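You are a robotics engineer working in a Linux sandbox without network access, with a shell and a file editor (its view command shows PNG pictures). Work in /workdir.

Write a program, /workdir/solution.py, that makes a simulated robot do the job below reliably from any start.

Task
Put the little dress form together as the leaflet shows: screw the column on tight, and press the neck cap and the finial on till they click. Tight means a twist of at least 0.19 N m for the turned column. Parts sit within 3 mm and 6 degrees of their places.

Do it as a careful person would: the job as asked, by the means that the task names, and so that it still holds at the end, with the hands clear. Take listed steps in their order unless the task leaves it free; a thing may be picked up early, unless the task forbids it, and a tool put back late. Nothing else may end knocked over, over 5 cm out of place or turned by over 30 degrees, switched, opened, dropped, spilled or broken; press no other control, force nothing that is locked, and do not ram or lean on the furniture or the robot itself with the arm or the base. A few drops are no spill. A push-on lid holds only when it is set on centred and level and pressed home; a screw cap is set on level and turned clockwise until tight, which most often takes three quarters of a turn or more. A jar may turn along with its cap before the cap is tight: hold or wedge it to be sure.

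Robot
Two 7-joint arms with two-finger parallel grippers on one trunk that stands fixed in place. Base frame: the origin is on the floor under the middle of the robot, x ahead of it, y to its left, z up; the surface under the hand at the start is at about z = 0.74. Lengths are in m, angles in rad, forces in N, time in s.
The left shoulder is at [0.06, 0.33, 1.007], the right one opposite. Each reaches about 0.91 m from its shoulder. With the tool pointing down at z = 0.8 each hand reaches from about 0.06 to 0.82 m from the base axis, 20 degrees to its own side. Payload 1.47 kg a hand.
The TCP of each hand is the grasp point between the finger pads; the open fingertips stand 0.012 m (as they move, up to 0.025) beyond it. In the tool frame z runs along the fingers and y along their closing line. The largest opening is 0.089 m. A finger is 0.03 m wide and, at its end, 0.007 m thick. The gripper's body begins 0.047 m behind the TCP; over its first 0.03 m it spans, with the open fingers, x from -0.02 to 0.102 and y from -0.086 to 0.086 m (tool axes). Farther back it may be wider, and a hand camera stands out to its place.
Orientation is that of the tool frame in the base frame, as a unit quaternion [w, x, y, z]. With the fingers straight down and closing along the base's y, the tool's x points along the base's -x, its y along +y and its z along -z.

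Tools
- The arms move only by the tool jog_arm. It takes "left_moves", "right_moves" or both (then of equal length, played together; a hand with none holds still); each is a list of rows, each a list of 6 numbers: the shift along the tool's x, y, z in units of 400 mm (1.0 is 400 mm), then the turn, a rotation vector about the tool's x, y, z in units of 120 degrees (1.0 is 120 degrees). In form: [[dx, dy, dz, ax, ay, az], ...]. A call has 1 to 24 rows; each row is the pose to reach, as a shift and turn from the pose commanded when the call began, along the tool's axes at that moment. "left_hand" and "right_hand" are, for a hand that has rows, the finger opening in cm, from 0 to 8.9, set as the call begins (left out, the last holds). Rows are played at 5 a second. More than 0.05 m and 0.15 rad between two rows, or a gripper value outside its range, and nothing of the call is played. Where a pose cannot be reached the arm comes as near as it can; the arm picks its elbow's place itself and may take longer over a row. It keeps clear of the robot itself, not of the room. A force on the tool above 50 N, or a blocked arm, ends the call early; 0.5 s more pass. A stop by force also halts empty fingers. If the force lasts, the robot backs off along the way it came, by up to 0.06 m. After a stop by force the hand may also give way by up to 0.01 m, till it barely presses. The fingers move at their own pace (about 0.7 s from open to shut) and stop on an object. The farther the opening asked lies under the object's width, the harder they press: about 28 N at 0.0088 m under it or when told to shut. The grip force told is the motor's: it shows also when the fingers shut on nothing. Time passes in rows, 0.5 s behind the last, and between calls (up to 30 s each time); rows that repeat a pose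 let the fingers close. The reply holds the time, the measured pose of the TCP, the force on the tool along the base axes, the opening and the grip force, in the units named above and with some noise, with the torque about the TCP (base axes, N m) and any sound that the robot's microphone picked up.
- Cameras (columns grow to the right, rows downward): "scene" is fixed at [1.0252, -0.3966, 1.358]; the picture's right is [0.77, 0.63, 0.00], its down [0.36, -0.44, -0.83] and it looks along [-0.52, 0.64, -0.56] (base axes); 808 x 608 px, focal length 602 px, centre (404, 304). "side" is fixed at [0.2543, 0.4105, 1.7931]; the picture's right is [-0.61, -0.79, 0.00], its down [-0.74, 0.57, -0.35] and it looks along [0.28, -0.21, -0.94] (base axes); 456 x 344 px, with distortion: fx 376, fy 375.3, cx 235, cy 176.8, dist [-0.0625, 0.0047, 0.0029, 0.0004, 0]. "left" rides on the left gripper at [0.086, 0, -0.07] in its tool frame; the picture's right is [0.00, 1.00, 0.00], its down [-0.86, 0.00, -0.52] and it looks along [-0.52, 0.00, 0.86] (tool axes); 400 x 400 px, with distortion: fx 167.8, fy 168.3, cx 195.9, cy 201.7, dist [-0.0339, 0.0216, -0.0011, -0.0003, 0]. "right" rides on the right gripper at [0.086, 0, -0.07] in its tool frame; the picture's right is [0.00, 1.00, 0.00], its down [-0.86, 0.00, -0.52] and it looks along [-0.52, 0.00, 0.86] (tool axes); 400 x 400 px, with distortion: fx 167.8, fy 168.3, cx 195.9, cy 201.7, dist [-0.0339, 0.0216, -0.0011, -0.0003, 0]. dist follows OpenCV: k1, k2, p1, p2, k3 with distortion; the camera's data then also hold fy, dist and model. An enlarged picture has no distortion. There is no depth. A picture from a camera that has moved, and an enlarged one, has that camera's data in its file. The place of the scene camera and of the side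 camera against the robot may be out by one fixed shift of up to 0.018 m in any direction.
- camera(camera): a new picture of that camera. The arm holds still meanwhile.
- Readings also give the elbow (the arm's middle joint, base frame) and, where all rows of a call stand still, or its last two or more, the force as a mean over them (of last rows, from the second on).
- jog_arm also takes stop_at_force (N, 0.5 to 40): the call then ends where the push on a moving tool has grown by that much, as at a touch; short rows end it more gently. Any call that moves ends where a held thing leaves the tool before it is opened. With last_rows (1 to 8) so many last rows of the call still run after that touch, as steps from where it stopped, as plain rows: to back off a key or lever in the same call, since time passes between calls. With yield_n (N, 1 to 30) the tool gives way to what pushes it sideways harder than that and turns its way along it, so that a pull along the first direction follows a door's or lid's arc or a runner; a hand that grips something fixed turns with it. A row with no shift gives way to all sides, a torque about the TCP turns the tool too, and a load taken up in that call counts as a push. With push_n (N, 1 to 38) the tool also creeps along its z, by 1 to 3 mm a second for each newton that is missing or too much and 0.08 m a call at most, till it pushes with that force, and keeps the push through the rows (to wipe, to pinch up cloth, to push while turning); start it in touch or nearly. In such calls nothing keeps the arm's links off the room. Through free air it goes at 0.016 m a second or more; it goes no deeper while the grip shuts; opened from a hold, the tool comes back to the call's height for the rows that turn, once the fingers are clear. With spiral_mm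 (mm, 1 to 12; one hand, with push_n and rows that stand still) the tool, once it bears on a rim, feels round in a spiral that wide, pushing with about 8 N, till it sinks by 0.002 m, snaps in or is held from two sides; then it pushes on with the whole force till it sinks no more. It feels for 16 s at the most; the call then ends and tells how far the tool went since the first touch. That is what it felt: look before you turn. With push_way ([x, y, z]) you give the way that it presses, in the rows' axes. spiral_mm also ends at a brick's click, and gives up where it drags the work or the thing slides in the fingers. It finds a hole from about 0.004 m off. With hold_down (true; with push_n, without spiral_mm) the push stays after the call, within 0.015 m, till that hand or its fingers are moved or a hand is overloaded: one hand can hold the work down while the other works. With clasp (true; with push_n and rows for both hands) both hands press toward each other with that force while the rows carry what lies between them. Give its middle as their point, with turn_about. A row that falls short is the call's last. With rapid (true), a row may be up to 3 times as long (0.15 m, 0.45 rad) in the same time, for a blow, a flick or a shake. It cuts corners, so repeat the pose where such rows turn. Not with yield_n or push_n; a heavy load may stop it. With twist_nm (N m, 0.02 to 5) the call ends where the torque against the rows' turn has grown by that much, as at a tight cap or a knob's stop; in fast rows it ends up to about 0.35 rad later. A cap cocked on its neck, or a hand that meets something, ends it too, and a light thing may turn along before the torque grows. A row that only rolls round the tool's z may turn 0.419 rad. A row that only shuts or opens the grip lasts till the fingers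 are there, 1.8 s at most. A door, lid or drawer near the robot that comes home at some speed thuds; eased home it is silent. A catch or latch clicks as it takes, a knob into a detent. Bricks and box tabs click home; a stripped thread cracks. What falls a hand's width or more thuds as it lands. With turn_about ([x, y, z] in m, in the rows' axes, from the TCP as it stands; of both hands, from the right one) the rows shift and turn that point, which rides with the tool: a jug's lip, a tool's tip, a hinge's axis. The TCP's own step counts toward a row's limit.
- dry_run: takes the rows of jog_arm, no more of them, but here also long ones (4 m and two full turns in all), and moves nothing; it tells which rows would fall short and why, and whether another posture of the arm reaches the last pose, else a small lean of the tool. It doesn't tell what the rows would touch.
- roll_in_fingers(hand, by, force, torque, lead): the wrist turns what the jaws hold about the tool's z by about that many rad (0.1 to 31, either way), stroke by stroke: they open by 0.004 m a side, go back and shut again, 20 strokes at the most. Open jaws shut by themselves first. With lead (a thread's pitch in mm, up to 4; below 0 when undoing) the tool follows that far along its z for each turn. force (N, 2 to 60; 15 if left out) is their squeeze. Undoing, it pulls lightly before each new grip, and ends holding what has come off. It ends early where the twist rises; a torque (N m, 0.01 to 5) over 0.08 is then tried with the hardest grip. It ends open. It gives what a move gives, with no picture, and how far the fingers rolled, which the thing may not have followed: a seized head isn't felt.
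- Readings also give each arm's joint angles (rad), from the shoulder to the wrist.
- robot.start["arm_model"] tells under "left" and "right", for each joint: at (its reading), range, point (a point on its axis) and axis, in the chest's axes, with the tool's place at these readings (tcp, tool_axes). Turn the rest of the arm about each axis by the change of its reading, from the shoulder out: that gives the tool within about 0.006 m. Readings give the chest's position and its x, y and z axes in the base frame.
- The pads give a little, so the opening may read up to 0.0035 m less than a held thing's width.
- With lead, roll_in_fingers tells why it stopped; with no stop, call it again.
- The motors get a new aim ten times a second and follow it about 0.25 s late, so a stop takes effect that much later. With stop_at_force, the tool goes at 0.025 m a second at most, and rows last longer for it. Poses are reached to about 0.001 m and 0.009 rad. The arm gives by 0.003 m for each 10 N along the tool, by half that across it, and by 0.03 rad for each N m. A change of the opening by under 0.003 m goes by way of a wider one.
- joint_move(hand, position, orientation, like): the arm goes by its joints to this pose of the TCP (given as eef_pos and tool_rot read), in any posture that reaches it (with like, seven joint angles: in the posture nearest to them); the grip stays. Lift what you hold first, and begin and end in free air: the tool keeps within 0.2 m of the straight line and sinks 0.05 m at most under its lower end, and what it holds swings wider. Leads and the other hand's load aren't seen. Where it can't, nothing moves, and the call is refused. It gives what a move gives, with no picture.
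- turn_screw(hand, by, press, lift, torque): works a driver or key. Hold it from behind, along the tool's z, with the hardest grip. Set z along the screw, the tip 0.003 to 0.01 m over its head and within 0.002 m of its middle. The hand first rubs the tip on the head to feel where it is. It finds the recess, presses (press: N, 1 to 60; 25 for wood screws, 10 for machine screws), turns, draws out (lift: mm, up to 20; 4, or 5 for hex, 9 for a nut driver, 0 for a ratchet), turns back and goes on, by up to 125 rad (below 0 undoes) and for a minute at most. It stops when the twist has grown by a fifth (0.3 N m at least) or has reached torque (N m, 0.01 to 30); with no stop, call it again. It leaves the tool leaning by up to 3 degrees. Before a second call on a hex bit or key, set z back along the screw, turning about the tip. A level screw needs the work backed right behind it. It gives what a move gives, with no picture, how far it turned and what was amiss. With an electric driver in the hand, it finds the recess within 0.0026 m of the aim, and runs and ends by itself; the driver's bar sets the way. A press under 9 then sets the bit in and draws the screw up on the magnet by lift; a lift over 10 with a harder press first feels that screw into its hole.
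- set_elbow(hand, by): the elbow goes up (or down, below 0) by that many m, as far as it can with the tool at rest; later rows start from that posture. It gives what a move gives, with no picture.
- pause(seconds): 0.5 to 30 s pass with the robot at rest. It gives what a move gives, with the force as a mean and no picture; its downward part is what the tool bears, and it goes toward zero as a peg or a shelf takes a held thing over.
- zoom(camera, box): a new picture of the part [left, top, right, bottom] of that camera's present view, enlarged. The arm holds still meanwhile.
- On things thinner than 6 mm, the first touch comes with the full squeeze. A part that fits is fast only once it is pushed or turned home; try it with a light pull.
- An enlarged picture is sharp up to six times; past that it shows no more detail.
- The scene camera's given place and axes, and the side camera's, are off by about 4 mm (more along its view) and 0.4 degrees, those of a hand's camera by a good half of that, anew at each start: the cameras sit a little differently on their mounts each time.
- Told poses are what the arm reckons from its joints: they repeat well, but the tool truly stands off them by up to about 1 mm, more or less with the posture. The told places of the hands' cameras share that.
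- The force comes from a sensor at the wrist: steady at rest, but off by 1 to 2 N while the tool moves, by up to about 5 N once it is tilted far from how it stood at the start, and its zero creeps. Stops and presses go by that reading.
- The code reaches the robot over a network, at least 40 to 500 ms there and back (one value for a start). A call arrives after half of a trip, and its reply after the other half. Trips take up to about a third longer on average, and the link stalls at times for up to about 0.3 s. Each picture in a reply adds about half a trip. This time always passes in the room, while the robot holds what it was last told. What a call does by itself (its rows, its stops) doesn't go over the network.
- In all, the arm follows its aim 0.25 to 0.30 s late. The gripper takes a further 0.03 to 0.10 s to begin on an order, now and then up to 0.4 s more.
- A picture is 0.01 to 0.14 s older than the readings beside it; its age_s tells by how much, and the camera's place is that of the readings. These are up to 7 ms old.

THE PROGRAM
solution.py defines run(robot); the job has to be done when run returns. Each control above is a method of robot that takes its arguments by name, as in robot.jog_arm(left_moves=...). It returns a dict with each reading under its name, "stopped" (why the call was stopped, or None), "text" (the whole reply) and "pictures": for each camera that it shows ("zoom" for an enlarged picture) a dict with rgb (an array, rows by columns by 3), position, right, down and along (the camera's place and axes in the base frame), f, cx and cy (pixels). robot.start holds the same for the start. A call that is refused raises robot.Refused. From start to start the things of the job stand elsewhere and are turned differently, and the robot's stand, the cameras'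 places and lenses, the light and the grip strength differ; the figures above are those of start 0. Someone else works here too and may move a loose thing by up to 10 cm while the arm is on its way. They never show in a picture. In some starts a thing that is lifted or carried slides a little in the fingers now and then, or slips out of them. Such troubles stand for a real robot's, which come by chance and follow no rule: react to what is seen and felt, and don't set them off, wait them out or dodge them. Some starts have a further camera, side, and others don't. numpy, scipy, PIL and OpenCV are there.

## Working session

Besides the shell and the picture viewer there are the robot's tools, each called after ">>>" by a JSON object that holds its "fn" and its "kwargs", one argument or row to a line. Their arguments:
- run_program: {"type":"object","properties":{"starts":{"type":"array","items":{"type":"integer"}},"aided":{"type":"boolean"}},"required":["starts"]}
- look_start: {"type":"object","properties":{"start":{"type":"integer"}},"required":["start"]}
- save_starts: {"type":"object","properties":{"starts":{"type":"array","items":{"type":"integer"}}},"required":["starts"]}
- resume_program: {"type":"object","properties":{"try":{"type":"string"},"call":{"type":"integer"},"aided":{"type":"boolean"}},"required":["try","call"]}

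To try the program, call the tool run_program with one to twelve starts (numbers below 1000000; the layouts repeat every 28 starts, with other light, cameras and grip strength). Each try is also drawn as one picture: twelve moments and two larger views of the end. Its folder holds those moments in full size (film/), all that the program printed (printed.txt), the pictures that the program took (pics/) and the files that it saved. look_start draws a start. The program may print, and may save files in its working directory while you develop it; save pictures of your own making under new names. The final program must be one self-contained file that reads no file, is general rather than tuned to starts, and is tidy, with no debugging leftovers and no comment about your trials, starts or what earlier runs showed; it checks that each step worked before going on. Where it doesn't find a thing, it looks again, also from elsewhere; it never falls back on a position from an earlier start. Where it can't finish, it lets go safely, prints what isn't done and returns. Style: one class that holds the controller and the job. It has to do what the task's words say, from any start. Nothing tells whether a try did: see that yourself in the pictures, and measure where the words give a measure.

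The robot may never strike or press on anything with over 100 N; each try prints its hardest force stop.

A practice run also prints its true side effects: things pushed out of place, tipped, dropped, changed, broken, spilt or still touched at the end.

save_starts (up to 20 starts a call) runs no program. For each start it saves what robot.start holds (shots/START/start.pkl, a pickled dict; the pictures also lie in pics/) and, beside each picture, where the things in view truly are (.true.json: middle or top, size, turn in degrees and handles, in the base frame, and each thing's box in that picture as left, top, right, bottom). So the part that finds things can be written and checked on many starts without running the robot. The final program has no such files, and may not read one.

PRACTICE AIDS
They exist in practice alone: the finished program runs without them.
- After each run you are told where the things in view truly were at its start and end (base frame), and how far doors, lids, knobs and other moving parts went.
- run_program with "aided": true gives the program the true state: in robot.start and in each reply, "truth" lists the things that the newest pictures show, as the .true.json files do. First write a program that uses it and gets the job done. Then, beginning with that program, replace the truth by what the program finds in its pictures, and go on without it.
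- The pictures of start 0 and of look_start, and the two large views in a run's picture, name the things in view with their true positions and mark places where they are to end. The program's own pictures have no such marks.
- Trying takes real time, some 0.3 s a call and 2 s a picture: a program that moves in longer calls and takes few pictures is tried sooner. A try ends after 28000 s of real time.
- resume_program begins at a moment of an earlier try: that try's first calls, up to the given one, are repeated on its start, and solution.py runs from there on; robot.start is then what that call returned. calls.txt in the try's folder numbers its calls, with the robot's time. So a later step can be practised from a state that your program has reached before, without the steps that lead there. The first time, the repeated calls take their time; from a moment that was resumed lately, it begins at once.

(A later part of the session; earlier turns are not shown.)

```bash
cd /workdir; ls runs | tail -20; for d in runs/023_start*; do echo == $d; grep -n -A14 "Traceback" $d/log.txt | tail -22; done | head -120
```

```text
018_start34
019_start0
019_start11
019_start3
019_start34
020_start11
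021_start0
021_start11
021_start3
021_start34
022_start0
022_start10
022_start34
022_start8
023_start0
023_start10
023_start13
023_start2
023_start7
023_start9
== runs/023_start0
34:105 t153 Traceback (most recent call last):
35-  File "/workdir/exp3.py", line 18, in run
36-    j.travel(j.viewpoint(c,aimed(c,yaw),0.13),0.024); j.look(c[None],0.08)
37-                                                      ~~~~~~^^^^^^^^^^^^^^
38-  File "/workdir/job.py", line 1421, in look
39-    return self.view_of(self.enlarge([*middle - half, *middle + half]))
40-           ~~~~~~~~~~~~^^^^^^^^^^^^^^^^^^^^^^^^^^^^^^^^^^^^^^^^^^^^^^^^
41-  File "/workdir/dev.py", line 29, in view_of
42-    who=[f.name for f in traceback.extract_stack() if f.filename.endswith('job.py') and f.name not in('look','view_of')][-1]
43-        ~~~~~~~~~~~~~~~~~~~~~~~~~~~~~~~~~~~~~~~~~~~~~~~~~~~~~~~~~~~~~~~~~~~~~~~~~~~~~~~~~~~~~~~~~~~~~~~~~~~~~~~~~~~~~~~~^^^^
44-IndexError: list index out of range
45-
46-105 t153 END wall0.21 j3 0.56
== runs/023_start10
31:95 t161 Traceback (most recent call last):
32-  File "/workdir/exp3.py", line 18, in run
33-    j.travel(j.viewpoint(c,aimed(c,yaw),0.13),0.024); j.look(c[None],0.08)
34-                                                      ~~~~~~^^^^^^^^^^^^^^
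35-  File "/workdir/job.py", line 1421, in look
36-    return self.view_of(self.enlarge([*middle - half, *middle + half]))
37-           ~~~~~~~~~~~~^^^^^^^^^^^^^^^^^^^^^^^^^^^^^^^^^^^^^^^^^^^^^^^^
38-  File "/workdir/dev.py", line 29, in view_of
39-    who=[f.name for f in traceback.extract_stack() if f.filename.endswith('job.py') and f.name not in('look','view_of')][-1]
40-        ~~~~~~~~~~~~~~~~~~~~~~~~~~~~~~~~~~~~~~~~~~~~~~~~~~~~~~~~~~~~~~~~~~~~~~~~~~~~~~~~~~~~~~~~~~~~~~~~~~~~~~~~~~~~~~~~^^^^
41-IndexError: list index out of range
42-
43-95 t161 END wall0.20 j3 0.49
== runs/023_start13
33:105 t167 Traceback (most recent call last):
34-  File "/workdir/exp3.py", line 18, in run
35-    j.travel(j.viewpoint(c,aimed(c,yaw),0.13),0.024); j.look(c[None],0.08)
36-                                                      ~~~~~~^^^^^^^^^^^^^^
37-  File "/workdir/job.py", line 1421, in look
38-    return self.view_of(self.enlarge([*middle - half, *middle + half]))
39-           ~~~~~~~~~~~~^^^^^^^^^^^^^^^^^^^^^^^^^^^^^^^^^^^^^^^^^^^^^^^^
40-  File "/workdir/dev.py", line 29, in view_of
41-    who=[f.name for f in traceback.extract_stack() if f.filename.endswith('job.py') and f.name not in('look','view_of')][-1]
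42-        ~~~~~~~~~~~~~~~~~~~~~~~~~~~~~~~~~~~~~~~~~~~~~~~~~~~~~~~~~~~~~~~~~~~~~~~~~~~~~~~~~~~~~~~~~~~~~~~~~~~~~~~~~~~~~~~~^^^^
43-IndexError: list index out of range
44-
45-105 t167 END wall0.26 j3 0.74
== runs/023_start2
30:95 t137 Traceback (most recent call last):
31-  File "/workdir/exp3.py", line 18, in run
32-    j.travel(j.viewpoint(c,aimed(c,yaw),0.13),0.024); j.look(c[None],0.08)
33-                                                      ~~~~~~^^^^^^^^^^^^^^
34-  File "/workdir/job.py", line 1421, in look
35-    return self.view_of(self.enlarge([*middle - half, *middle + half]))
36-           ~~~~~~~~~~~~^^^^^^^^^^^^^^^^^^^^^^^^^^^^^^^^^^^^^^^^^^^^^^^^
37-  File "/workdir/dev.py", line 29, in view_of
38-    who=[f.name for f in traceback.extract_stack() if f.filename.endswith('job.py') and f.name not in('look','view_of')][-1]
39-        ~~~~~~~~~~~~~~~~~~~~~~~~~~~~~~~~~~~~~~~~~~~~~~~~~~~~~~~~~~~~~~~~~~~~~~~~~~~~~~~~~~~~~~~~~~~~~~~~~~~~~~~~~~~~~~~~^^^^
40-IndexError: list index out of range
41-
42-95 t137 END wall0.19 j3 0.49
== runs/023_start7
37:112 t172 Traceback (most recent call last):
38-  File "/workdir/exp3.py", line 18, in run
39-    j.travel(j.viewpoint(c,aimed(c,yaw),0.13),0.024); j.look(c[None],0.08)
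40-                                                      ~~~~~~^^^^^^^^^^^^^^
41-  File "/workdir/job.py", line 1421, in look
42-    return self.view_of(self.enlarge([*middle - half, *middle + half]))
43-           ~~~~~~~~~~~~^^^^^^^^^^^^^^^^^^^^^^^^^^^^^^^^^^^^^^^^^^^^^^^^
44-  File "/workdir/dev.py", line 29, in view_of
45-    who=[f.name for f in traceback.extract_stack() if f.filename.endswith('job.py') and f.name not in('look','view_of')][-1]
46-        ~~~~~~~~~~~~~~~~~~~~~~~~~~~~~~~~~~~~~~~~~~~~~~~~~~~~~~~~~~~~~~~~~~~~~~~~~~~~~~~~~~~~~~~~~~~~~~~~~~~~~~~~~~~~~~~~^^^^
47-IndexError: list index out of range
48-
49-112 t172 END wall0.23 j3 0.58
== runs/023_start9
32:104 t145 Traceback (most recent call last):
33-  File "/workdir/exp3.py", line 18, in run
34-    j.travel(j.viewpoint(c,aimed(c,yaw),0.13),0.024); j.look(c[None],0.08)
35-                                                      ~~~~~~^^^^^^^^^^^^^^
36-  File "/workdir/job.py", line 1421, in look
37-    return self.view_of(self.enlarge([*middle - half, *middle + half]))
38-           ~~~~~~~~~~~~^^^^^^^^^^^^^^^^^^^^^^^^^^^^^^^^^^^^^^^^^^^^^^^^
39-  File "/workdir/dev.py", line 29, in view_of
40-    who=[f.name for f in traceback.extract_stack() if f.filename.endswith('job.py') and f.name not in('look','view_of')][-1]
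41-        ~~~~~~~~~~~~~~~~~~~~~~~~~~~~~~~~~~~~~~~~~~~~~~~~~~~~~~~~~~~~~~~~~~~~~~~~~~~~~~~~~~~~~~~~~~~~~~~~~~~~~~~~~~~~~~~~^^^^
42-IndexError: list index out of range
43-
44-104 t145 END wall0.15 j3 0.49
```

```bash
cd /workdir; cat exp3.py; cat dev.py; wc -l src/*.py
```

```text
from dev import *
def run(robot):
    j=Dev(robot); J.print=j.log
    try:
        j.get_ready(); j.survey(); j.choose_site(); pole=j.parts[4]
        g=j.approach(pole,False) or j.approach(pole,False)
        j.take(g); j.lift(); j.move(shifted(j.tool(),Z*0.01))
        a=j.aim_aside(j.parts[0]); spots=a.poses[::12,:3,3]; spot=spots[np.argmin(a.costs[::12]+9*(spots[:,1]*SIDES[j.hand]<-0.15))]
        if SIDES[j.hand]*spot[1]<-0.15: spot=j.goal_for(j.aim_aside(pole))[:3,3]
        j.travel(frame(spot+Z*0.03,pole.pose[:3,:3])@inverse(j.hold))
        j.move(turned(j.tool(),unit(np.cross(Z,spot-j.shoulders[j.hand]))*-0.35,spot+Z*0.03))
        j.held=None; j.lose(pole); j.set_fingers(0.08); j.call('pause',seconds=3)
        j.look_toward(np.r_[spot[:2],TABLE+0.02],0.26,0.17); j.log(j.T[pole.name])
        for h in j.hands():
            j.use(h); j.overview(SURVEYS[0])
        c=np.array(j.T[pole.name]['centre']); j.use('left' if c[1]>0 else 'right')
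        for yaw in (0,1.2):
            j.travel(j.viewpoint(c,aimed(c,yaw),0.13),0.024); j.look(c[None],0.08)
        j.park()
    except BaseException as e: j.log(traceback.format_exc()); print('CRASH',repr(e)[:150])
    j.log('END wall%.2f j3 %.2f'%(j.wall,j.j3))
import sys,time,pickle,traceback,json
sys.path.insert(0,'/workdir')
from job import *
import job as J
def short(n): return n.split()[0][:3]+n.split()[1][:3] if ' ' in n else n
def mm(v): return '['+' '.join('%.1f'%x for x in np.asarray(v)*1000)+']'
class Dev(DressFormJob):
    def __init__(s,robot):
        s.n=0; s.j3=0; s.wall=1; s.T={}; s.fresh=set(); s.logf=open('log.txt','w',buffering=1); s.t0=time.process_time(); s.np=0; s.notes=[]
        super().__init__(robot)
        pickle.dump(robot.start,open('start.pkl','wb'))
    def log(s,*a): print('%d t%.0f'%(s.n,s.readings['t']),*a,file=s.logf)
    def call(s,name,**k):
        s.n+=1; e0=s.read('elbow'); q0=s.read('joint angles'); t0=s.readings['t']; r=super().call(name,**k)
        if r.get('truth') is not None and r.get('pictures'):
            s.fresh={t['name'] for t in r['truth']}
            for t in r['truth']: s.T[t['name']]=t
        extra=[l for l in r['text'].split('\n') if l and not l.startswith(('left_','right_','t:','chest','zoom','picture'))]
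        extra=[l for l in extra if 'joints allow' not in l and 'by as much as was asked' not in l]
        if name not in('zoom','set_elbow') and extra and 'stops so far' not in extra[0] and (r['stopped'] or any(w in r['text'] for w in('heard','reach','leant','short'))): s.log('  !',name,s.hand,{a:b for a,b in k.items() if 'moves' not in a},' '.join(extra)[:170],'F',s.read('wrist_force'))
        if name=='joint_move': s.log('  joints',s.hand,q0.round(2),s.read('joint angles').round(2),'like',np.round(k['like'],2)[:3],'elbow',e0.round(2),s.read('elbow').round(2),'miss',mm(s.read('eef_pos')-k['position']),'dt%.1f'%(s.readings['t']-t0))
        s.j3=max(s.j3,abs(s.read('joint angles')[2])) if s.n>4 else 0
        if s.n>2: s.wall=min(s.wall,s.table[1,1]-s.read('elbow','left')[1])
        return r
    def state(s):
        return dict(poses={i.name:None if i.pose is None else i.pose.copy() for i in (*s.parts,*s.boards,s.leaflet)},hand=s.hand,held=s.held and s.held.name,hold=s.hold,site=s.site,placed=s.placed,table=s.table,
            readings={k:v for k,v in s.readings.items() if k not in('pictures','truth','arm_model')},cams={h:(c.mount,c.mat) for h,c in s.cameras.items()},tight=s.tight,truth={k:v for k,v in s.T.items()},fresh=s.fresh)
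    def view_of(s,p):
        who=[f.name for f in traceback.extract_stack() if f.filename.endswith('job.py') and f.name not in('look','view_of')][-1]
        d=s.state(); d['pic']=dict(p,rgb=cv2.imencode('.png',p['rgb'])[1]); pickle.dump(d,open('s%03d_%s.pkl'%(s.n,who),'wb')); s.np+=1
        return super().view_of(p)
    def err(s,it,pose=None):
        pose=it.pose if pose is None else pose
        if pose is None: return 'NONE'
        if it.name not in s.T: return 'at'+mm(apply(pose,it.centre))+' t%.1f'%np.degrees(lean_of(pose))
        t=s.T[it.name]; e=apply(pose,it.centre)-t['centre']; y=''
        if getattr(it,'ways',1) is not None: y=' y%.1f'%np.degrees(wrap(2*(heading(pose[:3,0])-np.radians(t['yaw'])))/2)
        return ('' if it.name in s.fresh else '~')+'e'+mm(e)+' t%.1f/%s'%(np.degrees(lean_of(pose)),t.get('tilt'))+y
    def survey(s):
        super().survey(); s.log('table',s.table.round(3).ravel(),'cam',[mm(c.mount[:3,3]) for c in s.cameras.values()])
        for i in (*s.parts,*s.boards,s.leaflet): s.log('  ',short(i.name),s.err(i))
    def choose_site(s):
        w=super().choose_site(); s.log('site',s.site[:2,3].round(3),round(np.degrees(heading(s.site[:3,0]))),[i.name for i in w]); return w
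    def plan(s,item,to_seat):
        t=time.process_time(); g=super().plan(item,to_seat)
        if g: s.log('plan',short(item.name),g.hand,g.aim.kind,'c%.1f'%g.cost,'tilt%.0f'%np.degrees(np.arccos(min(1,-g.tool[2,2]))),'roll%.0f'%np.degrees(wrap(yaw_of(g.tool)-heading(g.tool[:3,3]-s.shoulders[g.hand]))),'tip',mm(apply(inverse(g.hold),Z*finger_reach(item.width))),'cpu%.0f'%(time.process_time()-t))
        else: s.log('plan',short(item.name),'NONE')
        return g
    def recognise(s,item,view):
        r=super().recognise(item,view); s.log('  recognise',short(item.name),s.err(item),['%.2f/%.0f'%(x.overlap,np.degrees(lean_of(x.pose))) for x in r]); return r
    def confirm(s,item,g,v):
        r=super().confirm(item,g,v); s.log('  confirm',r,s.err(item),'sc%.2f'%s.score(item,v[-1])); return r
    def score(s,item,v): return fit(item,item.pose,[v],leeway(0.05,0.05),s.known(item),0.5*MM).score
    def measure_hold(s,v):
        b=s.hold
        try: super().measure_hold(v)
        finally:
            d=inverse(b)@s.hold; s.log('  hold w%.1f f%.0f'%(s.opening()*1000,s.read('finger_force')),'d',mm(apply(s.hold,s.held.centre)-apply(b,s.held.centre)),'r%.1f'%np.degrees(length(turn_of(d))),s.err(s.held),'sc%.2f'%s.score(s.held,v))
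    def find_foot(s,v,*a):
        b=s.parts[0].pose; r=super().find_foot(v,*a); s.log('  foot',r,'d',mm((s.parts[0].pose-b)[:3,3]),s.err(s.parts[0]),'sc%.2f'%s.score(s.parts[0],v[-1])); return r
    def find_guide(s,g,v):
        b=g.pose; r=super().find_guide(g,v); s.log('  guide',short(g.name),r,'d',mm((g.pose-b)[:3,3]),s.err(g),'sc%.2f'%s.score(g,v[-1])); return r
    def lower(s,goal):
        s.goal=goal
        try: super().lower(goal)
        finally: s.goal=None
    goal=None
    def steadying_grasp(s,*a,**k):
        t=time.process_time(); g=super().steadying_grasp(*a,**k)
        s.log('  holder',*((g.item.name,g.hand,'c%.1f'%g.cost,'tilt%.0f'%np.degrees(np.arccos(min(1,-g.tool[2,2]))),'camz%.2f'%g.tool[2,0],'tip',mm(apply(inverse(g.hold),Z*finger_reach(0.018)))) if g else ['NONE']),'cpu%.0f'%(time.process_time()-t)); return g
    def free_sector(s):
        r=super().free_sector(); s.log('  sector',np.round(r,1)); return r
    def press(s):
        s.goal=s.seat_of(s.held,0)
        try: return super().press()
        finally: s.goal=None
    def feel(s,g,f,*a,**k):
        r=super().feel(g,f,*a,**k)
        if s.goal is not None and s.held: s.log('  feel',f,r,'above%.1f'%(s.above(s.goal)*1000),'off',mm((s.held.pose-s.goal)[:2,3]),'F',s.read('wrist_force'))
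        return r
    def roll(s,by,step=0.4,**k):
        r=super().roll(by,step,**k); s.log('  roll %.2f'%by,k,'z%.1f'%(s.tool()[2,3]*1000),'xy',mm(s.tool()[:2,3]),'T',s.read('wrist_torque')[2],'F',s.read('wrist_force'),'w%.1f'%(s.opening()*1000),'oF',s.read('wrist_force',s.other_hand())); return r
    def check_seated(s,item):
        try: super().check_seated(item)
        finally: s.log('  seated',short(item.name),s.err(item),'z',s.T.get(item.name,{}).get('foot_top_z'))
    def search(s,item):
        s.log('search',item.name)
        try: super().search(item)
        finally: s.log('  found',s.err(item))
    def recover(s):
        e=sys.exc_info()[1]; s.log('SETBACK',e,[f.name for f in traceback.extract_tb(e.__traceback__) if f.filename.endswith('job.py')][-4:]); s.notes.append(str(e)); super().recover()
def run(robot,cls=Dev):
    d=cls(robot); J.print=d.log
    try: d.assemble()
    except BaseException as e:
        d.log(traceback.format_exc()); print('CRASH',repr(e)[:150])
    d.log('END placed',d.placed,'cpu%.0f'%(time.process_time()-d.t0),'pics',d.np,'wall%.2f'%d.wall,'j3 %.2f'%d.j3)
    print('placed',d.placed,'setbacks',d.notes)
DressFormJob.err=Dev.err
def restore(f):
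    d=pickle.load(open(f,'rb')); j=DressFormJob(Record(start=pickle.load(open(f.rsplit('/',1)[0]+'/start.pkl','rb'))))
    j.readings.update(d['readings']); j.hand,j.hold,j.site,j.placed,j.table=d['hand'],d['hold'],d['site'],d['placed'],d['table']
    for i in (*j.parts,*j.boards,j.leaflet):
        i.pose=d['poses'][i.name]
        if i.name==d['held']: j.held=i
    for h,(e,m) in d['cams'].items(): j.cameras[h].mount,j.cameras[h].mat=e,m
    j.T=d['truth']; j.fresh=d['fresh']; v=j.view_of(dict(d['pic'],rgb=cv2.imdecode(d['pic']['rgb'],1))); return j,v
def resumed(robot,f,cls=Dev):
    d=pickle.load(open(f,'rb')); now=robot.start; robot.start=pickle.load(open(f.rsplit('/',1)[0]+'/start.pkl','rb')); j=cls(robot); J.print=j.log
    j.readings.update(d['readings']); j.readings.update(now); j.hand,j.hold,j.site,j.placed,j.table=d['hand'],d['hold'],d['site'],d['placed'],d['table']
    for i in (*j.parts,*j.boards,j.leaflet):
        i.pose=d['poses'][i.name]
        if i.name==d['held']: j.held=i
    for h,(e,m) in d['cams'].items(): j.cameras[h].mount,j.cameras[h].mat=e,m
    j.tight=d.get('tight',j.placed>4); j.T=d['truth']; j.n=int(f.rsplit('/',1)[1][1:4]); return j
   325 src/a_shapes.py
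   480 src/b_vision.py
   191 src/c_moving.py
   264 src/d_planning.py
   335 src/e_seeing.py
   468 src/f_job.py
  2063 total
```

```bash
cd /workdir; cat src/a_shapes.py
```

```text
"""Put the table dress form together as its leaflet shows.

Every thing is modelled as a union of convex pieces. The hand cameras find the
parts by fitting those models to outlines in their pictures, and the same models
keep the hands clear of what stands about. Each part is picked up, measured in
the fingers, brought over its place and lowered by feel.
"""
from collections import Counter
from contextlib import contextmanager, suppress
from functools import lru_cache
from itertools import permutations, product
from types import SimpleNamespace as Record

import cv2
import numpy as np
from scipy.optimize import least_squares
from scipy.spatial import ConvexHull
from scipy.spatial.transform import Rotation

MM = 0.001
DEG = np.pi / 180
TABLE = 0.74
BOARD = 8 * MM
X, Y, Z = np.eye(3)


# ---------------------------------------------------------------- poses

def frame(place=(0, 0, 0), axes=np.eye(3)):
    pose = np.eye(4)
    pose[:3, :3], pose[:3, 3] = axes, place
    return pose


def turn(vector):
    return Rotation.from_rotvec(vector).as_matrix()


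def turn_of(axes):
    return Rotation.from_matrix(axes[:3, :3]).as_rotvec()


def apply(pose, points):
    return np.asarray(points) @ pose[:3, :3].T + pose[:3, 3]


def inverse(poses):
    return np.linalg.inv(poses)


def shifted(pose, by):
    return frame(by) @ pose


def turned(pose, vector, pivot):
    rotation = turn(vector)
    return frame(pivot - rotation @ pivot, rotation) @ pose


def spun(pose, angle):
    """A pose, turned about its own z."""
    return pose @ frame(axes=turn(Z * angle))


def length(vectors):
    return np.sqrt(np.einsum('...k,...k', vectors, vectors))


def unit(vectors):
    return vectors / np.maximum(length(vectors), 1e-12)[..., None]


def wrap(angle):
    return (angle + np.pi) % (2 * np.pi) - np.pi


def heading(vectors):
    return np.arctan2(vectors[..., 1], vectors[..., 0])


def ramp(value, start, end):
    return np.clip((value - start) / (end - start), 0, 1)


def swing(start, goal):
    """The shortest rotation vector that takes one direction to another."""
    axis = np.cross(start, goal)
    return unit(axis) * np.arctan2(length(axis), start @ goal)


# ---------------------------------------------------------------- shapes (tables in mm)

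def piece(stuff, points):
    points = np.reshape(points, (-1, 3)) * MM
    hull = ConvexHull(points)
    return Record(stuff=stuff, points=points[hull.vertices], planes=np.unique(hull.equations.round(7), axis=0))


def block(stuff, xs, ys, zs):
    return piece(stuff, list(product(xs, ys, zs)))


def ring(radius, z, depth=None, ahead=0, at=(0, 0)):
    """A section: a circle or, with a depth of its own, a full oval."""
    angle = np.arange(40) * np.pi / 20
    points = np.c_[np.cos(angle), np.sin(angle)]
    power = 2.4 if depth and radius > 1.2 * depth else 2
    points /= (abs(points) ** power).sum(1, keepdims=True) ** (1 / power)
    return np.c_[points * (radius, depth or radius) + at + (0, ahead), np.full(40, z)]


def lathe(stuff, *profile, at=(0, 0)):
    return piece(stuff, [ring(*section, at=at) for section in profile])


def rim(*section, sunk=0.4, kind='rim', at=(0, 0)):
    """A line round the axis that shows in pictures; it may lie a little sunk under the surface."""
    points = ring(*section, at=at) * MM
    return Record(points=points, along=unit(np.roll(points, -1, 0) - np.roll(points, 1, 0)), sunk=sunk * MM, kind=kind)


def creases(xs, z):
    """Lines across a foot, at the edges of its notch."""
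    return [Record(points=np.linspace((x, -8, z), (x, 8, z), 21) * MM, along=np.tile(Y, (21, 1)), sunk=0.5 * MM, kind='rim')
            for x in xs]


def hole(bore, mouth, face, inward):
    depth = mouth - bore
    return [rim(mouth, face), rim(bore, face + inward * depth, sunk=1.5 * depth)]


def slab(*outline):
    """A piece of a foot: its side outline, 18 mm wide, with eased edges."""
    outline = np.array(outline, float)
    eased = outline + 0.5 * np.sign(outline.mean(0) - outline) * [0, 1]
    return piece('wood', [(x, side * y, z) for points, y in ((outline, 8.5), (eased, 9))
                          for x, z in points for side in (-1, 1)])


def foot(bridge):
    arm = [(9.4, 3), (9.4, 23), (30, 23), (56, 17.7), (70, 13.3), (75, 8.3), (75, 3)]
    toe = [(55, 4), (59, 0), (75, 0), (75, 4)]
    return [slab(*np.multiply(outline, (side, 1))) for side in (-1, 1) for outline in (arm, toe)] + \
           [slab(*product((-11, 11), bridge))]


def thing(name, pieces, rims=(), **facts):
    points = np.vstack([p.points for p in pieces])
    low, high = points.min(0), points.max(0)
    centre = (low + high) / 2
    return Record(name=name, pieces=pieces, rims=rims, points=points, low=low, high=high, centre=centre,
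                  radius=length(points - centre).max(), stuff=pieces[0].stuff, pose=None,
                  planes=np.vstack([p.planes for p in pieces]),
                  firsts=np.cumsum([0] + [len(p.planes) for p in pieces[:-1]]), **facts)


def posed(item, pose):
    return Record(**{**vars(item), 'pose': pose})


def outside(item, points):
    """How far points, given in a thing's own frame, lie outside it."""
    return np.maximum.reduceat(points @ item.planes[:, :3].T + item.planes[:, 3], item.firsts, axis=1).min(1)


def skinned(item, pieces=None):
    """Give a thing a cloud of points on its surface."""
    spacing, cloud = max(3.5 * MM, item.radius / 22), []
    for solid in pieces or item.pieces:
        spans = [np.linspace(a, b, int((b - a) / spacing) + 2) for a, b in zip(solid.points.min(0), solid.points.max(0))]
        grid = np.stack(np.meshgrid(*spans), -1).reshape(-1, 3)
        depths = grid @ solid.planes[:, :3].T + solid.planes[:, 3]
        near = abs(depths.max(1)) < 0.6 * spacing
        normals = solid.planes[depths[near].argmax(1), :3]
        points = grid[near] - normals * depths[near].max(1, keepdims=True)
        cloud.append(points[outside(item, points + normals * MM) > 0])
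    cloud = np.vstack(cloud)
    item.cloud = cloud[np.unique((cloud / spacing * 1.3).round(), axis=0, return_index=True)[1]]
    return item


# Sections of the torso: half width, height, half depth, and how far each is set ahead.
TORSO = [(38.2, 0, 27, -1.3), (38.6, 14, 27.6, -1.7), (37, 22, 26.5, -1.4), (34.1, 31, 24.2, -0.8),
         (28.1, 43, 20.5, 0.4), (26.5, 53, 19.3, 0.4), (27.2, 61, 19, 0), (29.7, 71, 20.8, 0.6),
         (32.4, 81, 23.5, 1.9), (33.9, 90, 26.3, 3.7), (35.1, 99, 25.3, 1.9), (37.5, 111, 21.8, -0.3),
         (38.7, 123, 17.1, -0.8), (37.5, 126, 15.5, -0.7), (30.1, 130, 13.9, -0.9), (12.4, 137, 11.8, -0.4),
         (11.6, 141), (11.45, 149.6)]


def grip(low, high, out=0):
    """Where the pads may take a part: a line along its axis, or set out from it."""
    return np.linspace((out, 0, low), (out, 0, high), 15) * MM


def part(name, pieces, rims, width, grips, rests, seat, mouth, guide, ways=None, either_end=False, joint=None):
    """Rests are the angles about its x at which it can lie. Its bottom meets the stand at the height
    mouth and ends at seat; guide is the earlier part that it goes onto or into. Ways are the turns
    against the studded foot in which it may end, where that matters."""
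    return skinned(thing(name, pieces, rims, width=width * MM, grips=grips, rests=np.array(rests) * DEG, seat=seat * MM,
                         mouth=mouth * MM, guide=guide, ways=ways and np.array(ways) * DEG, either_end=either_end,
                         joint=joint, holds={}, last_seen=None))


def make_parts():
    """The parts in the leaflet's order, each in a frame with its origin under its axis."""
    foot_grips = [grip(6, top, side * out) for out, top in ((30, 22), (46, 19), (64, 15)) for side in (-1, 1)]
    column = [lathe('wood', (12.9, 0), (13.5, 0.6), (13.5, 7.5), (11.5, 10)), lathe('wood', (11.5, 9.5), (11.5, 12)),
              lathe('wood', (11.5, 11.5), (13.2, 16), (13.2, 42), (11.5, 46)),
              lathe('wood', (11.5, 46), (12.95, 48), (12.95, 51.4), (12.4, 52))]
    torso = [lathe('linen', a, b) for a, b in zip(TORSO, TORSO[1:])] + [lathe('wood', (11.45, 149.6), (11.45, 150))]
    cap = [lathe('wood', (13.3, 9.9), (13.9, 10.5), (13.9, 18.7), (11.5, 21)), lathe('wood', (4, 0), (4.9, 1), (4.9, 10.5))]
    finial = [lathe('brass', (4.9, 12), (8.7, 15.9), (8.7, 24.8), (2.9, 30.1), (1, 30.5)),
              lathe('brass', (6.9, 8), (6.9, 10), (4.8, 12.1)), lathe('brass', (2.3, 0), (2.9, 0.7), (2.9, 8.5))]
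    return [
        part('studded foot', foot((3, 12.7)) + [lathe('steel', (2.9, 12.7), (2.9, 40.7), (2.1, 41.5))],
             creases((-9.4, 9.4), 23) + [rim(2.5, 41.2)],
             18, foot_grips, (0, 90), seat=0, mouth=0, guide=None, ways=(0, 180)),
        part('cross foot', foot((13, 23)), [rim(3.7, 23), rim(3.7, 13)] + creases((-9.4, 9.4), 3),
             18, foot_grips, (0, 90, 180), seat=0, mouth=28.5, guide=0, ways=(90, -90)),
        part('brass rosette', [lathe('brass', (15.4, 0), (15.9, 0.5), (15.9, 8.5), (15.4, 9))],
             [rim(15.85, 8.8), rim(15.85, 0.2)] + hole(3.55, 4.75, 9, -1) + hole(3.55, 4.75, 0, 1),
             32, [grip(0.5, 8.5)], (0, 25, 90), seat=23, mouth=41.5, guide=0, either_end=True),
        part('turned column', column, [rim(12.9, 51.8), rim(13.2, 0.2), rim(3.3, 0)] + hole(5.2, 6.5, 52, -1),
             26.5, [grip(20, 42)], (0, 90, 180), seat=32, mouth=41.5, guide=0, joint='thread'),
        part('steel pole', [lathe('steel', (4.1, 0), (4.95, 0.85), (4.95, 91.15), (4.1, 92))], [rim(4.1, 92), rim(4.1, 0)],
             10, [grip(62, 90), grip(42, 70)], (0, 90), seat=60, mouth=84, guide=3, either_end=True),
        part('brass sleeve', [lathe('brass', (8.4, 0), (8.9, 0.5), (8.9, 21.5), (8.4, 22))],
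             [rim(8.85, 21.8), rim(8.85, 0.2)] + hole(5.4, 6.5, 22, -1) + hole(5.4, 6.5, 0, 1),
             18, [grip(2, 21.5)], (0, 90), seat=84, mouth=152, guide=4, either_end=True),
        part('linen torso', torso, hole(5.25, 6.2, 150, -1) + [rim(*TORSO[k], sunk=1.5, kind='band') for k in (1, 5, 9)],
             23.2, [grip(141.5, 150)], (0, 89, -91), seat=106, mouth=152, guide=4, ways=(0, 180)),
        part('neck cap', cap, hole(3.2, 4.15, 21, -1),
             28, [grip(10.5, 18.7)], (0, 46, 90, 180), seat=246, mouth=256, guide=6, joint='snap'),
        part('brass finial', finial, [rim(2.9, 30.1)],
             17.8, [grip(16, 25)], (0, 90, 105), seat=259, mouth=267, guide=7, joint='snap'),
    ]


def make_cross(studded, crossing):
    """The two feet, put together."""
    across = [piece('wood', solid.points[:, (1, 0, 2)] / MM) for solid in crossing.pieces]
    return thing('feet', studded.pieces + across)


HOLDER = (-66, 62)


def make_board(name, wide, deep, tubes):
    """A board with tubes on it: place, radius, bore and height of each."""
    posts = [lathe('white', (radius, 8), (radius, top), at=at) for at, radius, _, top in tubes]
    board = thing(name, [block('white', (-wide, wide), (-deep, deep), (0, 8))] + posts,
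                  [rim(bore, top, at=at) for at, _, bore, top in tubes if bore])
    return skinned(board, posts)


def make_boards():
    return [make_board('stand parts board', 100, 100, [(HOLDER, 11, 5.5, 30), ((-4, 56), 2.5, 0, 22)]),
            make_board('torso board', 90, 70, [((52, 30), 11, 5.4, 20), ((52, -36), 8, 3.4, 20)])]


def make_leaflet():
    side = [(-96, 0), (-96, 5), (55, 265), (60, 263), (96, 0)]
    return skinned(thing('leaflet', [piece('white', [(x, y, z) for x in (-210, 210) for y, z in side])]))


# Pad, plate and rib of a finger: half width, corner radius, inner and outer face, set back from the tip.
FINGER = [(14.8, 3.1, 0, 2.2, 1.1), (16, 3.6, 2, 6.9, 0), (8.1, 8, 6.7, 13.9, 7)]


def finger_reach(width):
    """How far the fingertips stand beyond the TCP at this opening."""
    return 0.055 * np.cos(np.arcsin((width / 2 - 0.00894) / 0.055)) - 0.03004


@lru_cache(None)
def make_fingers(width):
    gap, tip = width / 2 / MM + 0.05, finger_reach(width) / MM
    angle = np.linspace(0, np.pi / 2, 5)
    pieces = []
    for side, (half, corner, inner, outer, back) in product((-1, 1), FINGER):
        end = np.c_[half - corner + corner * np.cos(angle), tip - back - corner + corner * np.sin(angle)]
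        pieces.append(piece('black', [(hand * x, side * (gap + y), z) for x, z in [*end, (half, tip - 42)]
                                      for hand in (-1, 1) for y in (inner, outer)]))
    return thing('fingers', pieces)


@lru_cache(None)
def make_hand(width):
    """The gripper with its camera and wrist, in the tool frame, drawn a little large."""
    gap, tip = width / 2 / MM, finger_reach(width) / MM
    ends = [(16, tip - 3), (13.5, tip), (16, tip - 42)]
    links = [(0, tip - 38), (17, tip - 28), (51, tip - 60), (51, tip - 80), (0, tip - 80)]
    pieces, edges = [], []
    for side in (-1, 1):
        pieces += [piece('black', [(s * x, side * (gap + y), z) for x, z in ends for s in (-1, 1) for y in (0, 7)]),
                   block('black', (-8, 8), (side * gap, side * (gap + 14)), (tip - 42, tip - 7)),
                   piece('black', [(x, side * (gap + y), z) for y, z in links for x in (-15, 15)])]
        edges += [(x, side * (gap + y), tip) for x in np.linspace(-9, 9, 5) for y in (0, 7)]
    lens = [(71, -76), (92, -63), (108, -86), (87, -100)]
    pieces += [piece('white', [*product((-22, 28), (-52, 52), [-47]), *product((-38, 38), (-52, 52), (-100, -150))]),
               block('black', (-58, -30), (-22, 22), (-119, -78)),
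               piece('black', [(x, y, z) for x, z in lens for y in (-14, 14)]),
               piece('black', [(x, y, z) for x, z in [(75, -78), (90, -98), (35, -130), (30, -105)] for y in (-14, 14)]),
               piece('white', [ring(50, z)[::5] for z in (-150, -290)])]
    hand = thing('hand', pieces)
    hand.points = np.vstack([hand.points, np.array(edges) * MM])
    return hand


@lru_cache(None)
def make_body(width):
    """The gripper as a thing to keep clear of; with no width, the space that it takes as it rolls, without its camera."""
    whirl = thing('hand', [lathe('white', (52, -290), (70, -150), (72, -36), (36, 25))])
    return skinned(posed(make_hand(width), None) if width else whirl)


@lru_cache(None)
def make_forearm():
    ball = unit(np.array([way for way in product((-1.0, 0, 1), repeat=3) if any(way)])) * 60
    return skinned(thing('forearm', [piece('white', [ball, ball + 351 * Z])]))


def make_arm(tool, width, wrist, elbow):
    return [posed(make_body(width), tool), posed(make_forearm(), frame(wrist, turn(swing(Z, elbow - wrist))))]
```

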